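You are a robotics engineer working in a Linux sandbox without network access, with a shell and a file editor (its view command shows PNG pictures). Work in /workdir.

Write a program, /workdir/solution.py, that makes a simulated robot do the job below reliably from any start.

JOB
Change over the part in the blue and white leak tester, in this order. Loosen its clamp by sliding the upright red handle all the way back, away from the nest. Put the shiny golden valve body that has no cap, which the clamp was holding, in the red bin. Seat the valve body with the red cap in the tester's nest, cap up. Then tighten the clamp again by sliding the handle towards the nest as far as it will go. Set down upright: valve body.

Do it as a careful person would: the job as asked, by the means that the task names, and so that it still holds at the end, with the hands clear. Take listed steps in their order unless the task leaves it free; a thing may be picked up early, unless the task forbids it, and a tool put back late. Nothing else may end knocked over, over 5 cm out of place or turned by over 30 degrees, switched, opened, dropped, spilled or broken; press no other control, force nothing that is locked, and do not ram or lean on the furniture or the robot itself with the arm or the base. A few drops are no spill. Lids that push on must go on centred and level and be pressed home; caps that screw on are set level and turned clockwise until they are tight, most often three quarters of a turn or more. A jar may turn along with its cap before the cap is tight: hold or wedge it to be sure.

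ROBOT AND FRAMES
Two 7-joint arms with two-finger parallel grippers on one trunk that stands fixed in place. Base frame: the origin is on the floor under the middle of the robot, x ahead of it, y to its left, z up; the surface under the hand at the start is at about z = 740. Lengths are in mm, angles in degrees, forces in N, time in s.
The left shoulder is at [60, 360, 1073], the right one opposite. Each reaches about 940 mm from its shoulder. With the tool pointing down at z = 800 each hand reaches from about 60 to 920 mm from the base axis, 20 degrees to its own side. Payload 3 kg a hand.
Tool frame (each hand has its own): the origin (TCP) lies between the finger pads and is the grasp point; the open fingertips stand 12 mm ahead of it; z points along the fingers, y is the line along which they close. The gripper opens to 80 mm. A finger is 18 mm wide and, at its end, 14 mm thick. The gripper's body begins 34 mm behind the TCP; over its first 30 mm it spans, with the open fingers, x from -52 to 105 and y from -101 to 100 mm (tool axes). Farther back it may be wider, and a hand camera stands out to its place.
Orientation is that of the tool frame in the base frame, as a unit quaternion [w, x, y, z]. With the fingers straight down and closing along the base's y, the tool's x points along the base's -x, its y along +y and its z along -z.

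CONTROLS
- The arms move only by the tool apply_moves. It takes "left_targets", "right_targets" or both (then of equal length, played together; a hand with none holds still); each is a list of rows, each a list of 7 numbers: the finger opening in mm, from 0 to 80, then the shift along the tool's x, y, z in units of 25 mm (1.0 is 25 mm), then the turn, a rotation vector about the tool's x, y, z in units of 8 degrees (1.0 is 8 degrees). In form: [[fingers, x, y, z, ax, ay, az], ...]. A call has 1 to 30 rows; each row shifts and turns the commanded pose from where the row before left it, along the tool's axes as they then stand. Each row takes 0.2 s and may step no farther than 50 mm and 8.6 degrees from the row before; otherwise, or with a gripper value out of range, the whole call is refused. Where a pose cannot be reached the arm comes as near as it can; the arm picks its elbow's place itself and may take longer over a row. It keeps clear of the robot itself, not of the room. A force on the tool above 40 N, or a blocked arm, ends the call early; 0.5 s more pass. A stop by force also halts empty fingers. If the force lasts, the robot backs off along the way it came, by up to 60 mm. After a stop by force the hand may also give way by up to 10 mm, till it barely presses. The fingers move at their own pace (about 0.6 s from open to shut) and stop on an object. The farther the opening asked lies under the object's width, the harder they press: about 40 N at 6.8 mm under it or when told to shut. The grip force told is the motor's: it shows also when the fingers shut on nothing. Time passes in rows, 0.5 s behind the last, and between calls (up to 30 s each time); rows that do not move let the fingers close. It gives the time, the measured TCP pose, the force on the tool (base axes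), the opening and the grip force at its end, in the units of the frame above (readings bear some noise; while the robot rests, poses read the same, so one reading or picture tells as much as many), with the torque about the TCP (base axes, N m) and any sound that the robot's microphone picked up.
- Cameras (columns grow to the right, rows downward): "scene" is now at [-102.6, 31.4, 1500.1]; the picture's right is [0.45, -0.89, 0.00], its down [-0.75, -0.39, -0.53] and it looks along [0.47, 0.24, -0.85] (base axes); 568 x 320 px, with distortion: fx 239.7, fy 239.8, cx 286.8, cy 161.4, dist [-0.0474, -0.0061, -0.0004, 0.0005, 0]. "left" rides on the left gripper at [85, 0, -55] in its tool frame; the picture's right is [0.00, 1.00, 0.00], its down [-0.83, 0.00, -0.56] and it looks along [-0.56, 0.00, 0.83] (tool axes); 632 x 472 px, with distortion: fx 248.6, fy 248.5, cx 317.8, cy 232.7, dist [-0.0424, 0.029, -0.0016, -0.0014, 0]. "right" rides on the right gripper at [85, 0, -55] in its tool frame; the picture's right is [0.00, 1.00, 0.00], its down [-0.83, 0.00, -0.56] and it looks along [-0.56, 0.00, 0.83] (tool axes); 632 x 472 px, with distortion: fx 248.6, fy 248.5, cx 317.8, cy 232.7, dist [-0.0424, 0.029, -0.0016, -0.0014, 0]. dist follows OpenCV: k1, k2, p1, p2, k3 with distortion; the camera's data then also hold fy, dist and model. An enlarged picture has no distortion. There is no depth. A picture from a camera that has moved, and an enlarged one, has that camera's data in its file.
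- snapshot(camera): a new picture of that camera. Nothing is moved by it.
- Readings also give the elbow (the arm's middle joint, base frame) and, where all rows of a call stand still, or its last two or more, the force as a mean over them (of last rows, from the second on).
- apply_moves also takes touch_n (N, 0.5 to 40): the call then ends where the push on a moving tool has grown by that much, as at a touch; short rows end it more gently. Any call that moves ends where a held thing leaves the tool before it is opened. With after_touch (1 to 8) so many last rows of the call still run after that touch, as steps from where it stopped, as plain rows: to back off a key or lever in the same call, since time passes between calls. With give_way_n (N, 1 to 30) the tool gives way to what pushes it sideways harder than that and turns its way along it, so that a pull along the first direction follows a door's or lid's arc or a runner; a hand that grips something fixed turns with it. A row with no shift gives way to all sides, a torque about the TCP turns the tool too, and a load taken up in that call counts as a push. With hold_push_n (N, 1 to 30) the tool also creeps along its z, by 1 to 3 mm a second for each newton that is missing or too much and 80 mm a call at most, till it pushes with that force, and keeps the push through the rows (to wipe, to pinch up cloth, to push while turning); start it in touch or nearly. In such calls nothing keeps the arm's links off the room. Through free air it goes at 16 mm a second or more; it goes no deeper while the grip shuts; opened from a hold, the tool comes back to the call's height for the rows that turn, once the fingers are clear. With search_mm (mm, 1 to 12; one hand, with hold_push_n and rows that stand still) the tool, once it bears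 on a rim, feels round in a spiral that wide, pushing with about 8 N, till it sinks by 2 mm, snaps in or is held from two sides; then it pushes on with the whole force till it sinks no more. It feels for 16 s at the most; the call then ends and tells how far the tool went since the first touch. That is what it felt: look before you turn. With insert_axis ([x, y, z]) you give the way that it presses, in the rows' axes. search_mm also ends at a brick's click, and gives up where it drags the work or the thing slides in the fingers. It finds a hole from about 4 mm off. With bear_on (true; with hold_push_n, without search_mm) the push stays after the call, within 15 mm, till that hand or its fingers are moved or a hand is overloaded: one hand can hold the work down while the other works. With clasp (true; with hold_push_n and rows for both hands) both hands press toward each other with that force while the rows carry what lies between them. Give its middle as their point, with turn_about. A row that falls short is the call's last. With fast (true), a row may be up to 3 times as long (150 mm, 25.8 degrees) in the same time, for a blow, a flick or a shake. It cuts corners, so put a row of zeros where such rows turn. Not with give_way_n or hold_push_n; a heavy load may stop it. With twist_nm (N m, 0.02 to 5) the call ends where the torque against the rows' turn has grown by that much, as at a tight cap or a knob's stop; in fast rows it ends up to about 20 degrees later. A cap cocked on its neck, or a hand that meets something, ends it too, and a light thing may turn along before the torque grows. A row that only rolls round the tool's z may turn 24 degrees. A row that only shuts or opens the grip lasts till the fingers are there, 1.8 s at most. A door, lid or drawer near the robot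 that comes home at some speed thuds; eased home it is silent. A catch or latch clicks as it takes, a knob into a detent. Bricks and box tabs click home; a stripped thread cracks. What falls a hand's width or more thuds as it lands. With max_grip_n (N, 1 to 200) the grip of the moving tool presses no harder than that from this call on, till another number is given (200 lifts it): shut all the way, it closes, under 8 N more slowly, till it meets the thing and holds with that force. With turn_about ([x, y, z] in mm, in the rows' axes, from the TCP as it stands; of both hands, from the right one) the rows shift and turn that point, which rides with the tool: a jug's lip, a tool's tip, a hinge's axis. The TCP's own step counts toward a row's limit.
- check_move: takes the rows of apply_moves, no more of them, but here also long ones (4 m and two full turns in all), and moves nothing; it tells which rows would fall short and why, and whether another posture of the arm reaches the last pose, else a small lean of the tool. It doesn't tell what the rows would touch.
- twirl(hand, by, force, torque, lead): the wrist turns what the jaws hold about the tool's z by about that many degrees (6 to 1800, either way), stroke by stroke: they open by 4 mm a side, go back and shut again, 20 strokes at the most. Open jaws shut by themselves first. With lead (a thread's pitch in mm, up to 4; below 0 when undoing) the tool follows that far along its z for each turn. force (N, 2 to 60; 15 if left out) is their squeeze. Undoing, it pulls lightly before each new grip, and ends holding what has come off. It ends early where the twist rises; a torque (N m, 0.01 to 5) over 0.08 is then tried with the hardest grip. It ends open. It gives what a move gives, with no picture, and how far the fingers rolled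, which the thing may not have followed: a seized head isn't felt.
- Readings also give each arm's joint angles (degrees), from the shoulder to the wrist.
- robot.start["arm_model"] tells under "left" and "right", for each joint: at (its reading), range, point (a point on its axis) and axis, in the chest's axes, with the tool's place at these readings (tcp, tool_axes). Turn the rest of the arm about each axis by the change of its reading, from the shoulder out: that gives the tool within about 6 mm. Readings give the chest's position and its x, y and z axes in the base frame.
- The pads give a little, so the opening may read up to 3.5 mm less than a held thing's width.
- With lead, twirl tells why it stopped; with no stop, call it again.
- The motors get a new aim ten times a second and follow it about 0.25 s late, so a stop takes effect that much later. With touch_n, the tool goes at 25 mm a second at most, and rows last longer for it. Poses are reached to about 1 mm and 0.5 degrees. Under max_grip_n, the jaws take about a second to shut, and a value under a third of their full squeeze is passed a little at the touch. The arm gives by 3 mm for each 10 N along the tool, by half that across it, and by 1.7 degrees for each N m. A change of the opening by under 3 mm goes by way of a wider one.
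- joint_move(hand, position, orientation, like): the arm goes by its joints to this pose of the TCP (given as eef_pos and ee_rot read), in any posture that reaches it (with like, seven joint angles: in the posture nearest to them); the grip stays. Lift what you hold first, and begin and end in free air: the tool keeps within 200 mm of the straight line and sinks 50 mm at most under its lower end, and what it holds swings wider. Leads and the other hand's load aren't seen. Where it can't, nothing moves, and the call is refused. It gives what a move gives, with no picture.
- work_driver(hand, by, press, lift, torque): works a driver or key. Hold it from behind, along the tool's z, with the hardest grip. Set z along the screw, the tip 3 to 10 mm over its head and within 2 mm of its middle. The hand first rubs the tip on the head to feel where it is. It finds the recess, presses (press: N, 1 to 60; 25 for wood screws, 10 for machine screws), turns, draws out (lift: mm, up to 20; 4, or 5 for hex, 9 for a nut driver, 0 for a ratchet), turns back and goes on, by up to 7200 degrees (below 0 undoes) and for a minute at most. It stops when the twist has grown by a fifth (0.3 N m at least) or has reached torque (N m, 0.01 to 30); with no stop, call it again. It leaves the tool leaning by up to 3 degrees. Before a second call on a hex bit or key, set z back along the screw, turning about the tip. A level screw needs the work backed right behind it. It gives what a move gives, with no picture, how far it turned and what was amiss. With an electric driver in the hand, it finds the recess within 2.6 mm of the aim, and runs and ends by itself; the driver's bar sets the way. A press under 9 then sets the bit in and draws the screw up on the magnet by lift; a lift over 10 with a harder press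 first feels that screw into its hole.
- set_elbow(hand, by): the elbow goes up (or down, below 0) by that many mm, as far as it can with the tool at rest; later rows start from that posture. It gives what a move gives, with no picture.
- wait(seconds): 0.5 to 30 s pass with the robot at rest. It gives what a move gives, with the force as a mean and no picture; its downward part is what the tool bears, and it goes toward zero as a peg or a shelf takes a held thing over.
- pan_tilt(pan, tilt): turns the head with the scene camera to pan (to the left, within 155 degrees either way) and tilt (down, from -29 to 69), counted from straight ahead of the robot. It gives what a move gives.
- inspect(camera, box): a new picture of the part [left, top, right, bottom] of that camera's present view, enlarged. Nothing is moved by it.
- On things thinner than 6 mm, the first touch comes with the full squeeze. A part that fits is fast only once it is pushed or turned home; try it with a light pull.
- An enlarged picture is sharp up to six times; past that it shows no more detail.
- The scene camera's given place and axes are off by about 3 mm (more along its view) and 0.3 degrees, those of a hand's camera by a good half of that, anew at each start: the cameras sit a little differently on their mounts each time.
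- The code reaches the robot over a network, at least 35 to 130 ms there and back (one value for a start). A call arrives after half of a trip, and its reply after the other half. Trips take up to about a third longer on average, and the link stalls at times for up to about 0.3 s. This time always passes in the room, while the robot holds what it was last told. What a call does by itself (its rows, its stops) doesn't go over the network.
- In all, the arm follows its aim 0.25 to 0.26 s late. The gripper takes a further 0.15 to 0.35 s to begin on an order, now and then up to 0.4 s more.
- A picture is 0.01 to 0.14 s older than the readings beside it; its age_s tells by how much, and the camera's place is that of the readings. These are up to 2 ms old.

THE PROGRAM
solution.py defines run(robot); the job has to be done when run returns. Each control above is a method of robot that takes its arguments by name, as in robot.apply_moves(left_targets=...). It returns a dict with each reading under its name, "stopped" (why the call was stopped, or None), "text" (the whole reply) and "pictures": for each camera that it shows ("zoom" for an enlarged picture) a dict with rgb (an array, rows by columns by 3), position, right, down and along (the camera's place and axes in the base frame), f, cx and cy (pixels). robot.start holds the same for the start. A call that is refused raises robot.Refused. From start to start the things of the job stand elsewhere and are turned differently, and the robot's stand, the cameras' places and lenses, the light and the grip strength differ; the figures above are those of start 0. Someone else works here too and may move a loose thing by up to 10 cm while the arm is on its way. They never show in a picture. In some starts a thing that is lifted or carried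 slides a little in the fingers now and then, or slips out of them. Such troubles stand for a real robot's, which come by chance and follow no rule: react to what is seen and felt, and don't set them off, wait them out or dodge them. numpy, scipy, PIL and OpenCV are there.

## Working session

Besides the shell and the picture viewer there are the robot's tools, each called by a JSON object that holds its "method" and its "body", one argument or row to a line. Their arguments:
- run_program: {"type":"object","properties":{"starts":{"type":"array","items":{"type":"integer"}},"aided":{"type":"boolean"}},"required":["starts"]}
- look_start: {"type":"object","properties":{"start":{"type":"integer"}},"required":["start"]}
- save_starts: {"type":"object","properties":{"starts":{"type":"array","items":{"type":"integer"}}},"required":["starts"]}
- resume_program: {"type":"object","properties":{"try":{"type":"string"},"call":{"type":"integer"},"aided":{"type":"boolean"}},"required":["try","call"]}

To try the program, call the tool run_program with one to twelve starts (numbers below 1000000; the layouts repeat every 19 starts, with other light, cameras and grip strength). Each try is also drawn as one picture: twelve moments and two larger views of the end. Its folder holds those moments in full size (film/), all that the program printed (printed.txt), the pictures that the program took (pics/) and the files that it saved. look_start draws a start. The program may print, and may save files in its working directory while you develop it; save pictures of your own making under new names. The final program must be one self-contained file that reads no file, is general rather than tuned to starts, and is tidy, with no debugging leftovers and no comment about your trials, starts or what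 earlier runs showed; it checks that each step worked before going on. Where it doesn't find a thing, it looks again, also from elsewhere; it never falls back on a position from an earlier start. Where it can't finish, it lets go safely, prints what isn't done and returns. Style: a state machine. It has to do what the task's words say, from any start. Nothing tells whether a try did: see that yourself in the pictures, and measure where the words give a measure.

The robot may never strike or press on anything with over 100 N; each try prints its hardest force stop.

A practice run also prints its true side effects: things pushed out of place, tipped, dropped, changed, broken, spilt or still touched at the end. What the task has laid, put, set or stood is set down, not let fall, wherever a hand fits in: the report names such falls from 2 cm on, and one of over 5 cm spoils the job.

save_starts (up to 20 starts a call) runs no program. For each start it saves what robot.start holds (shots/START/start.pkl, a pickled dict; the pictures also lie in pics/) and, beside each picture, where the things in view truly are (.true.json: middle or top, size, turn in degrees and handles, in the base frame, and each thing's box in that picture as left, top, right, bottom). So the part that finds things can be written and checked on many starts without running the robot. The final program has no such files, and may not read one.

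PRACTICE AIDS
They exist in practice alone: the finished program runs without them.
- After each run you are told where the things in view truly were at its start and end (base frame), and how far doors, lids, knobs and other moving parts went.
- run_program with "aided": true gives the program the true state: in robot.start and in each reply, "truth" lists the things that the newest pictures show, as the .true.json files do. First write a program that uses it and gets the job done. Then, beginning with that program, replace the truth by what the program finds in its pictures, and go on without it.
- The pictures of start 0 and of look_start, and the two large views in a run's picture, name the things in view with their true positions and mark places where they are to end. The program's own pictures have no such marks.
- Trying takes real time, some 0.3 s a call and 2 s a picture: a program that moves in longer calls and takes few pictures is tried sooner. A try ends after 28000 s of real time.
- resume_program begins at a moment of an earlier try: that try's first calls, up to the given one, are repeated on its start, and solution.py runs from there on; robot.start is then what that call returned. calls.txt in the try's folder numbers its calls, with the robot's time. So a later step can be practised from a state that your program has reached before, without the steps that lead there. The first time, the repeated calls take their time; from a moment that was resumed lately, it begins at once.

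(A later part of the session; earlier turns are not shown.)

{"method": "run_program", "body": {
  "starts": [0,16,18],
  "aided": true
}}

```text
start 0: the program ran to its end; ended at 81 s after 61 calls; force stops 0; side effects: none; picture: runs/004_start0/film.png
truly, at the start (base frame, mm): tester clamp middle [790.0, 95.0, 811.0], slid to 27.0 (shut 0.0, open 35.0); cracked valve body middle [790.0, 185.0, 795.0], turned -90.0 degrees; scrap bin middle [522.0, -14.0, 770.0], turned 132.0 degrees; capped valve body middle [450.0, 130.0, 767.0], turned -90.0 degrees; leak tester nest top [790.0, 185.0, 768.0], turned -90.0 degrees; red dust cap middle [450.0, 124.0, 791.0], turned -90.0 degrees; press lever middle [862.0, -190.0, 1095.0], turned to -0.0 degrees (shut 0.0, open 100.0); finished parts tray middle [605.0, 250.0, 750.0], turned -90.0 degrees; press ram middle [850.0, -140.0, 966.0], slid to 0.0 (shut 0.0, open 42.0); rework bin middle [580.0, -200.0, 770.0], turned -88.0 degrees; brass valve blank middle [645.0, 450.0, 771.0], turned -88.0 degrees; marking punch middle [850.0, -140.0, 867.0], slid to -0.0 (shut 0.0, open 5.0); sponge middle [580.0, -380.0, 756.0]; brass valve blank middle [575.0, 520.0, 771.0], turned -96.0 degrees; blank tray middle [610.0, 520.0, 750.0], turned -90.0 degrees; air valve lever middle [900.0, 174.0, 924.0], turned to 0.0 degrees (shut 0.0, open 90.0)
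truly, at the end (base frame, mm): tester clamp middle [790.0, 100.0, 811.0], slid to 32.5 (shut 0.0, open 35.0); cracked valve body middle [522.0, -14.0, 771.0], turned -82.0 degrees; scrap bin middle [522.0, -14.0, 770.0], turned 132.0 degrees; capped valve body middle [791.0, 188.0, 795.0], turned -90.0 degrees; leak tester nest top [790.0, 185.0, 768.0], turned -90.0 degrees; red dust cap middle [791.0, 182.0, 819.0], turned -90.0 degrees; air valve lever middle [900.0, 174.0, 924.0], turned to 0.0 degrees (shut 0.0, open 90.0); test button middle [900.0, 80.0, 897.0], slid to -0.0 (shut 0.0, open 4.0); small spray bottle trigger middle [345.0, -620.0, 920.0], turned to -0.0 degrees (shut 0.0, open 20.0); finished parts tray middle [605.0, 250.0, 750.0], turned -90.0 degrees; press ram middle [850.0, -140.0, 966.0], slid to 0.0 (shut 0.0, open 42.0); marking punch middle [850.0, -140.0, 867.0], slid to -0.0 (shut 0.0, open 5.0); small spray bottle middle [350.0, -590.0, 852.0], turned 80.0 degrees; thread plug gauge middle [940.0, 350.0, 753.0], turned -82.0 degrees; brass valve blank middle [645.0, 450.0, 771.0], turned -88.0 degrees; bench scale tare button middle [789.0, 475.0, 759.0], slid to -0.0 (shut 0.0, open 2.0)
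truly, parts that move: tester clamp slides from 0 (shut) to 35 (open) mm: 27 at the start, 0.1 to 32.5 on the way, 32.5 at the end; press lever turns from 0 (shut) to 100 (open) degrees: -0 at the start, -0 to -0 on the way, -0 at the end; press ram slides from 0 (shut) to 42 (open) mm: 0 at the start, 0 to 0 on the way, 0 at the end; marking punch slides from 0 (shut) to 5 (open) mm: -0 at the start, -0 to -0 on the way, -0 at the end; air valve lever turns from 0 (shut) to 90 (open) degrees: 0 at the start, 0 to 0 on the way, 0 at the end; small spray bottle trigger turns from 0 (shut) to 20 (open) degrees: -0 at the start, -0 to -0 on the way, -0 at the end; test button slides from 0 (shut) to 4 (open) mm: -0 at the start, -0 to -0 on the way, -0 at the end; bench scale tare button slides from 0 (shut) to 2 (open) mm: -0 at the start, -0 to -0 on the way, -0 at the end
racked valve body {'centre': [522.0, -14.0, 771.0], 'yaw': -82.0, 'tilt': 0}
t43.3 l go [770. 165. 898.] err [ 1.   1.1 -1. ] 0.43 F [0.64, 0.24, -0.03] w 79.9 0.0  
t46.3 l go [450. 124. 876.] err [-0.3 -2.7  0.6] 0.36 F [-0.53, 0.07, -0.14] w 50.1 0.0  
t48.1 l go [450. 124. 821.] err [-0.2  0.3  0.6] 0.2 F [0.08, -0.28, 0.14] w 50.1 0.1  
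t50.3 l go [450. 124. 796.] err [-0.4  1.3  0.2] 0.2 F [0.33, 0.02, -0.11] w 50.1 0.0  
left grip 0 -> 24.3 39.9 [0.7, -1.1, 0.6] None
t54.6 l go [450. 124. 875.] err [-0.2  0.6 -1.4] 0.2 F [-0.01, 0.06, -2.32] w 24.3 40.2  
       capped valve body {'centre': [450.0, 130.0, 845.0], 'yaw': -90.0, 'tilt': 1}
t58.0 l go [710. 179. 875.] err [ 0.3 -1.3  0.4] 0.36 F [0.73, 0.1, -2.93] w 24.3 39.5  
       capped valve body {'centre': [710.0, 183.0, 846.0], 'yaw': -90.0, 'tilt': 1}
t60.0 l go [790. 179. 875.] err [-0.6 -0.8 -0.8] 0.16 F [0.47, 0.38, -2.68] w 24.3 39.7  
       capped valve body {'centre': [790.0, 184.0, 845.0], 'yaw': -90.0, 'tilt': 1}
t61.5 l go [790. 180. 848.] err [0.9 0.7 0.1] 0.38 F [-0.03, 0.17, -3.1] w 24.3 40.1  
t64.3 l go [790. 180. 815.] err [-0.1 -0.2  9.6] 0.28 F [-0.2, -0.5, -1.8] w 24.3 39.7 stopped in row 11 (left hand): the force on the tool changed by as much as was asked; the commanded pose now lies on the row's line, as far along as the tool got 
       capped valve body {'centre': [790.0, 185.0, 795.0], 'yaw': -90.0, 'tilt': 1}
left grip 45 -> 45.3 0.0 [0.5, 0.1, 0.1] None
t67.5 l go [790. 179. 898.] err [-0.5 -0.2  0.1] 0.16 F [-0.1, -0.19, 0.49] w 45.3 0.0  
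       capped valve body {'centre': [791.0, 185.0, 795.0], 'yaw': -90.0, 'tilt': 0}
t69.5 l go [760.   27.1 920. ] err [ 0.5 -0.9  1.3] 0.45 F [-0.26, -0.65, 0.43] w 50.3 0.0  
t71.4 l go [790.   27.1 850. ] err [ 0.2  0.3 -1.3] 0.21 F [0.1, 0.09, -0.2] w 50.3 0.1  
left grip 0 -> 21.8 39.7 [1.1, 0.2, -0.1] None
t76.0 l go [790.   67.1 850. ] err [ 0.1 -7.8 -0.9] 0.47 F [0.9, -2.0, 0.4] w 21.8 40.5 stopped in row 10 (left hand): the force on the tool changed by as much as was asked; the commanded pose now lies on the row's line, as far along as the tool got 
       tester clamp {'centre': [790.0, 100.0, 811.0], 'now': 32.5}
       capped valve body {'centre': [791.0, 188.0, 795.0], 'yaw': -90.0, 'tilt': 0}
left grip 50 -> 49.7 0.0 [0.3, -0.8, 0.4] None
t79.0 l go [759.3  59.7 919.4] err [ 0.5 -0.6  0.1] 0.41 F [-0.27, 0.47, 0.31] w 49.7 0.0  
t80.9 l go [740. 140. 938.] err [ 0.5 -0.1 -0.3] 0.26 F [-0.32, 0.57, 0.07] w 79.8 0.1

start 16: the program ran to its end; ended at 79 s after 61 calls; force stops 0; side effects: none; picture: runs/004_start16/film.png
truly, at the start (base frame, mm): tester clamp middle [790.0, -5.0, 811.0], slid to 27.0 (shut 0.0, open 35.0); cracked valve body middle [790.0, 85.0, 795.0], turned -90.0 degrees; scrap bin middle [376.0, -178.0, 770.0], turned -171.0 degrees; capped valve body middle [450.0, 30.0, 767.0], turned -90.0 degrees; leak tester nest top [790.0, 85.0, 768.0], turned -90.0 degrees; rework bin middle [580.0, -300.0, 770.0], turned -88.0 degrees; red dust cap middle [450.0, 24.0, 791.0], turned -90.0 degrees; finished parts tray middle [605.0, 150.0, 750.0], turned -90.0 degrees; sponge middle [580.0, -480.0, 756.0]; air valve lever middle [900.0, 74.0, 924.0], turned to 0.0 degrees (shut 0.0, open 90.0); press ram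 middle [850.0, -240.0, 966.0], slid to 0.0 (shut 0.0, open 42.0); press lever middle [862.0, -290.0, 1095.0], turned to -0.0 degrees (shut 0.0, open 100.0); brass valve blank middle [645.0, 350.0, 771.0], turned -88.0 degrees; test button middle [900.0, -20.0, 897.0], slid to -0.0 (shut 0.0, open 4.0); marking punch middle [850.0, -240.0, 867.0], slid to -0.0 (shut 0.0, open 5.0); brass valve blank middle [575.0, 420.0, 771.0], turned -96.0 degrees
truly, at the end (base frame, mm): tester clamp middle [790.0, 0.0, 811.0], slid to 32.5 (shut 0.0, open 35.0); cracked valve body middle [376.0, -179.0, 771.0], turned -90.0 degrees; scrap bin middle [376.0, -178.0, 770.0], turned -171.0 degrees; capped valve body middle [788.0, 88.0, 795.0], turned -90.0 degrees; leak tester nest top [790.0, 85.0, 768.0], turned -90.0 degrees; red dust cap middle [788.0, 82.0, 819.0], turned -90.0 degrees; air valve lever middle [900.0, 74.0, 924.0], turned to 0.0 degrees (shut 0.0, open 90.0); test button middle [900.0, -20.0, 897.0], slid to -0.0 (shut 0.0, open 4.0); finished parts tray middle [605.0, 150.0, 750.0], turned -90.0 degrees; press ram middle [850.0, -240.0, 966.0], slid to 0.0 (shut 0.0, open 42.0); marking punch middle [850.0, -240.0, 867.0], slid to -0.0 (shut 0.0, open 5.0); small spray bottle trigger middle [345.0, -720.0, 920.0], turned to -0.0 degrees (shut 0.0, open 20.0); thread plug gauge middle [940.0, 250.0, 753.0], turned -82.0 degrees; small spray bottle middle [350.0, -690.0, 852.0], turned 80.0 degrees; brass valve blank middle [645.0, 350.0, 771.0], turned -88.0 degrees; bench scale tare button middle [789.0, 375.0, 759.0], slid to -0.0 (shut 0.0, open 2.0)
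truly, parts that move: tester clamp slides from 0 (shut) to 35 (open) mm: 27 at the start, -0 to 32.5 on the way, 32.5 at the end; air valve lever turns from 0 (shut) to 90 (open) degrees: 0 at the start, 0 to 0 on the way, 0 at the end; press ram slides from 0 (shut) to 42 (open) mm: 0 at the start, 0 to 0 on the way, 0 at the end; press lever turns from 0 (shut) to 100 (open) degrees: -0 at the start, -0 to -0 on the way, -0 at the end; test button slides from 0 (shut) to 4 (open) mm: -0 at the start, -0 to -0 on the way, -0 at the end; marking punch slides from 0 (shut) to 5 (open) mm: -0 at the start, -0 to -0 on the way, -0 at the end; small spray bottle trigger turns from 0 (shut) to 20 (open) degrees: -0 at the start, -0 to -0 on the way, -0 at the end; bench scale tare button slides from 0 (shut) to 2 (open) mm: -0 at the start, -0 to -0 on the way, -0 at the end
, 0.1] None
t39.5 l go [ 376. -184.  900.] err [1.9 0.5 0.4] 0.0 F [0.03, 0.08, 0.09] w 39.8 0.1  
       cracked valve body {'centre': [376.0, -179.0, 771.0], 'yaw': -90.0, 'tilt': 0}
t43.0 l go [770.  65. 898.] err [-2.4 -0.5 -1.5] 0.0 F [0.43, 0.4, 0.16] w 79.6 0.0  
t45.9 l go [450.  24. 876.] err [ 0.5 -1.3 -2. ] 0.0 F [-1.03, -0.09, -0.04] w 49.5 0.0  
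t47.5 l go [450.  24. 821.] err [0.  0.6 0.8] 0.0 F [-0.01, 0.18, -0.32] w 49.5 0.0  
t49.7 l go [450.  24. 796.] err [-0.2  0.   0.4] 0.0 F [0.06, 0.21, -0.07] w 49.5 0.1  
left grip 0 -> 24.2 40.1 [-0.9, 0.2, 0.2] None
t53.2 l go [450.  24. 875.] err [1.  1.2 0.1] 0.11 F [-0.19, 0.32, -2.69] w 24.2 40.2  
       capped valve body {'centre': [451.0, 31.0, 846.0], 'yaw': -90.0, 'tilt': 0}
t56.5 l go [710.  79. 875.] err [-3.2  1.7 -2. ] 0.11 F [0.33, 0.11, -2.83] w 24.2 39.7  
       capped valve body {'centre': [707.0, 87.0, 844.0], 'yaw': -90.0, 'tilt': 0}
t58.4 l go [790.  79. 875.] err [ 2.5 -0.3  2.5] 0.11 F [0.16, 0.01, -2.73] w 24.2 39.7  
       capped valve body {'centre': [793.0, 85.0, 848.0], 'yaw': -90.0, 'tilt': 0}
t60.0 l go [787.  79. 848.] err [-0.6 -0.6 -0.2] 0.11 F [0.02, 0.19, -2.94] w 24.2 39.8  
t62.5 l go [787.  79. 815.] err [0.8 0.  9.9] 0.47 F [-0.4, 0.7, -2.6] w 24.2 39.5 stopped in row 9 (left hand): the force on the tool changed by as much as was asked; the commanded pose now lies on the row's line, as far along as the tool got 
       capped valve body {'centre': [788.0, 85.0, 795.0], 'yaw': -90.0, 'tilt': 0}
left grip 45 -> 45.1 0.1 [-0.6, 0.1, 0.0] None
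t65.4 l go [790.  79. 898.] err [-0.5  0.2  0.3] 0.11 F [0.0, -0.2, 0.07] w 45.1 0.1  
t67.3 l go [760. -73. 920.] err [ 0.5  0.6 -0.7] 0.21 F [-0.38, -0.47, 0.08] w 50.2 0.0  
t69.2 l go [790. -73. 850.] err [-0.2 -1.3  1.2] 0.13 F [0.17, -0.2, -0.22] w 50.2 0.1  
left grip 0 -> 21.9 39.9 [-0.3, 2.6, 0.5] None
t73.9 l go [790. -33. 850.] err [ 0.1 -7.6  1.3] 0.44 F [4.3, -2.7, 1.2] w 21.9 40.0 stopped in row 11 (left hand): the force on the tool changed by as much as was asked; the commanded pose now lies on the row's line, as far along as the tool got 
       tester clamp {'centre': [790.0, 0.0, 811.0], 'now': 32.5}
       capped valve body {'centre': [788.0, 88.0, 795.0], 'yaw': -90.0, 'tilt': 0}
left grip 50 -> 49.8 0.0 [-0.1, -0.1, -0.3] None
t77.2 l go [760.  -40.5 921.1] err [-0.7 -0.4 -1.4] 0.64 F [-0.35, 0.43, 0.12] w 49.8 0.0  
t79.0 l go [740.  40. 938.] err [1.2 0.4 2. ] 0.49 F [-0.15, 0.17, 0.12] w 80.0 0.2

start 18: the program ran to its end; ended at 75 s after 61 calls; force stops 0; side effects: none; picture: runs/004_start18/film.png
truly, at the start (base frame, mm): tester clamp middle [740.0, -5.0, 811.0], slid to 27.0 (shut 0.0, open 35.0); cracked valve body middle [740.0, 85.0, 795.0], turned -90.0 degrees; scrap bin middle [678.0, -151.0, 770.0], turned -90.0 degrees; capped valve body middle [400.0, 30.0, 767.0], turned -90.0 degrees; leak tester nest top [740.0, 85.0, 768.0], turned -90.0 degrees; press lever middle [812.0, -290.0, 1095.0], turned to -0.0 degrees (shut 0.0, open 100.0); press ram middle [800.0, -240.0, 966.0], slid to 0.0 (shut 0.0, open 42.0); air valve lever middle [850.0, 74.0, 924.0], turned to 0.0 degrees (shut 0.0, open 90.0); marking punch middle [800.0, -240.0, 867.0], slid to -0.0 (shut 0.0, open 5.0); rework bin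 middle [530.0, -300.0, 770.0], turned -88.0 degrees; brass valve blank middle [595.0, 350.0, 771.0], turned -88.0 degrees; test button middle [850.0, -20.0, 897.0], slid to -0.0 (shut 0.0, open 4.0); finished parts tray middle [555.0, 150.0, 750.0], turned -90.0 degrees; bench scale tare button middle [739.0, 375.0, 759.0], slid to -0.0 (shut 0.0, open 2.0); red dust cap middle [400.0, 24.0, 791.0], turned -90.0 degrees; brass valve blank middle [525.0, 420.0, 771.0], turned -96.0 degrees
truly, at the end (base frame, mm): tester clamp middle [740.0, 0.0, 811.0], slid to 32.5 (shut 0.0, open 35.0); cracked valve body middle [641.0, -154.0, 771.0], turned -90.0 degrees; scrap bin middle [650.0, -161.0, 770.0], turned -90.0 degrees; capped valve body middle [740.0, 88.0, 795.0], turned -90.0 degrees; leak tester nest top [740.0, 85.0, 768.0], turned -90.0 degrees; red dust cap middle [740.0, 82.0, 819.0], turned -90.0 degrees; air valve lever middle [850.0, 74.0, 924.0], turned to 0.0 degrees (shut 0.0, open 90.0); test button middle [850.0, -20.0, 897.0], slid to -0.0 (shut 0.0, open 4.0); finished parts tray middle [555.0, 150.0, 750.0], turned -90.0 degrees; press ram middle [800.0, -240.0, 966.0], slid to 0.0 (shut 0.0, open 42.0); marking punch middle [800.0, -240.0, 867.0], slid to -0.0 (shut 0.0, open 5.0); small spray bottle trigger middle [295.0, -720.0, 920.0], turned to -0.0 degrees (shut 0.0, open 20.0); thread plug gauge middle [890.0, 250.0, 753.0], turned -82.0 degrees; brass valve blank middle [595.0, 350.0, 771.0], turned -88.0 degrees; small spray bottle middle [300.0, -690.0, 852.0], turned 80.0 degrees; bench scale tare button middle [739.0, 375.0, 759.0], slid to -0.0 (shut 0.0, open 2.0)
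truly, parts that move: tester clamp slides from 0 (shut) to 35 (open) mm: 27 at the start, 0 to 32.5 on the way, 32.5 at the end; press lever turns from 0 (shut) to 100 (open) degrees: -0 at the start, -0 to -0 on the way, -0 at the end; press ram slides from 0 (shut) to 42 (open) mm: 0 at the start, 0 to 0 on the way, 0 at the end; air valve lever turns from 0 (shut) to 90 (open) degrees: 0 at the start, 0 to 0 on the way, 0 at the end; marking punch slides from 0 (shut) to 5 (open) mm: -0 at the start, -0 to -0 on the way, -0 at the end; test button slides from 0 (shut) to 4 (open) mm: -0 at the start, -0 to -0 on the way, -0 at the end; bench scale tare button slides from 0 (shut) to 2 (open) mm: -0 at the start, -0 to -0 on the way, -0 at the end; brush switch turns from -30 (shut) to 30 (open) degrees: -30 at the start, -30 to -30 on the way, -30 at the end
0.41] w 39.5 0.1  
       cracked valve body {'centre': [641.0, -154.0, 771.0], 'yaw': -90.0, 'tilt': 0}
       scrap bin {'centre': [650.0, -161.0, 770.0], 'yaw': -90.0, 'tilt': 0}
t40.0 l go [720.  65. 898.] err [ 2.  -1.1  3.8] 0.43 F [0.14, 0.33, 0.07] w 79.7 0.2  
t42.8 l go [400.  24. 876.] err [1.8 2.9 0.3] 0.4 F [-0.49, -0.16, 0.07] w 49.4 0.0  
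t44.5 l go [400.  24. 821.] err [-3.1 -1.6 -2.7] 0.5 F [-0.05, -0.11, -0.46] w 49.4 0.1  
t46.4 l go [400.  24. 796.] err [-0.2 -0.9 -1.3] 0.38 F [0.01, -0.04, -0.39] w 49.4 0.1  
left grip 0 -> 24.2 42.9 [-0.1, -0.8, 0.4] None
t49.8 l go [400.  24. 875.] err [ 1.8 -0.1  1.5] 0.49 F [-0.32, 0.32, -2.54] w 24.2 43.0  
       capped valve body {'centre': [402.0, 30.0, 849.0], 'yaw': -90.0, 'tilt': 1}
t53.0 l go [660.  79. 875.] err [ 0.4 -0.6  1.5] 0.2 F [0.68, 0.05, -2.59] w 24.2 43.1  
       capped valve body {'centre': [660.0, 84.0, 849.0], 'yaw': -90.0, 'tilt': 0}
t54.8 l go [740.  79. 875.] err [-0.3  0.4 -2.6] 0.16 F [0.18, -0.26, -2.84] w 24.2 43.1  
       capped valve body {'centre': [740.0, 86.0, 845.0], 'yaw': -90.0, 'tilt': 0}
t56.2 l go [740.  78. 848.] err [1.1 1.1 1.7] 0.16 F [-0.06, -0.04, -3.13] w 24.2 42.9  
t59.0 l go [740.  78. 815.] err [-0.5 -1.2  8.2] 0.43 F [0.4, -0.1, -3.1] w 24.2 43.0 stopped in row 11 (left hand): the force on the tool changed by as much as was asked; the commanded pose now lies on the row's line, as far along as the tool got 
       capped valve body {'centre': [740.0, 83.0, 795.0], 'yaw': -90.0, 'tilt': 0}
left grip 45 -> 44.9 0.1 [0.3, 0.3, 0.4] None
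t61.8 l go [740.  79. 898.] err [0.3 0.8 2.2] 0.34 F [0.25, 0.02, 0.31] w 44.9 0.0  
t63.6 l go [710. -73. 920.] err [ 1.1 -3.  -2.6] 0.26 F [0.12, -0.18, 0.39] w 50.3 0.1  
t65.4 l go [740. -73. 850.] err [-0.5  1.1  0.1] 0.36 F [0.2, 0.0, -0.15] w 50.3 0.1  
left grip 0 -> 21.9 43.2 [0.8, -0.6, 0.1] None
t69.9 l go [740. -33. 850.] err [-0.6 -7.5  0. ] 0.24 F [4.8, -2.7, 0.8] w 21.9 42.8 stopped in row 10 (left hand): the force on the tool changed by as much as was asked; the commanded pose now lies on the row's line, as far along as the tool got 
       tester clamp {'centre': [740.0, 0.0, 811.0], 'now': 32.5}
       capped valve body {'centre': [740.0, 88.0, 795.0], 'yaw': -90.0, 'tilt': 0}
left grip 50 -> 49.8 0.0 [-0.2, 0.0, -0.5] None
t72.9 l go [709.4 -40.5 919.9] err [0.8 0.9 1.9] 0.24 F [-0.1, 0.16, 0.12] w 49.8 0.0  
t74.6 l go [690.  40. 938.] err [-1.5 -0.5  0. ] 0.2 F [-0.05, 0.35, -0.22] w 80.0 0.0
```

```bash
cd /workdir; sed -n 8,24p runs/004_start18/printed.txt | cut -c1-150; cat >> lib2.py <<'E'
import builtins
_logf=open('log.txt','w')
def print(*a,**k):
    builtins.print(*a,file=_logf,flush=True)
E
```

```text
t14.0 l go [740. -86. 850.] err [-2.2 12.7 -0.1] 0.45 F [-1.5, 1.4, -0.5] w 21.7 42.3 stopped in row 9 (left hand): the force on the tool changed by a
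       tester clamp {'centre': [740.0, -32.0, 811.0], 'now': -0.0}
left grip 50 -> 49.6 0.1 [0.2, -0.5, 0.4] None
t16.6 l go [707.9 -73.3 920. ] err [ 2.1  0.9 -1.6] 0.4 F [-0.25, 0.43, 0.85] w 49.6 0.0  
t18.4 l go [740.  79. 903.] err [-4.4  1.8  2.3] 0.36 F [-0.02, 0.93, 0.04] w 49.6 0.1  
t20.0 l go [740.  79. 848.] err [ 2.7 -1.8  0.3] 0.28 F [0.02, -0.03, -0.37] w 49.6 0.0  
t22.0 l go [740.  79. 823.] err [-1.1  0.2 -0.4] 0.28 F [0.18, -0.39, 0.59] w 49.5 0.2  
left grip 0 -> 17.5 42.4 [-0.5, -0.8, 0.9] None
t25.7 l go [740.  79. 875.] err [-0.3 -0.6  0. ] 0.53 F [-0.46, 0.0, -2.69] w 17.5 42.8  
       cracked valve body {'centre': [741.0, 85.0, 848.0], 'yaw': -90.0, 'tilt': 1}
t27.5 l go [639.7  78.4 875. ] err [2.9 1.1 1.8] 0.11 F [-0.94, 0.06, -2.37] w 17.5 43.3  
t30.5 l go [ 641.3 -160.1  875. ] err [-3.6 -1.1 -3.5] 0.34 F [-0.04, -0.43, -2.75] w 17.5 42.9  
       cracked valve body {'centre': [639.0, -155.0, 845.0], 'yaw': -91.0, 'tilt': 0}
t32.3 l go [ 641.3 -160.1  815. ] err [ 1.6 -0.5  0.5] 0.26 F [0.03, 0.17, -2.62] w 17.5 42.6  
t34.7 l go [ 641.3 -160.1  788. ] err [-1.  -0.2 10.5] 0.38 F [-0.7, 0.6, -2.4] w 17.5 43.0 stopped in row 9 (left hand): the force on the tool change
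left grip 40 -> 39.5 0.0 [-0.1, -0.9, 0.3] None
t37.8 l go [ 641.3 -160.1  900. ] err [-1.9  1.  -1.3] 0.43 F [0.26, 0.14, 0.41] w 39.5 0.1  
```

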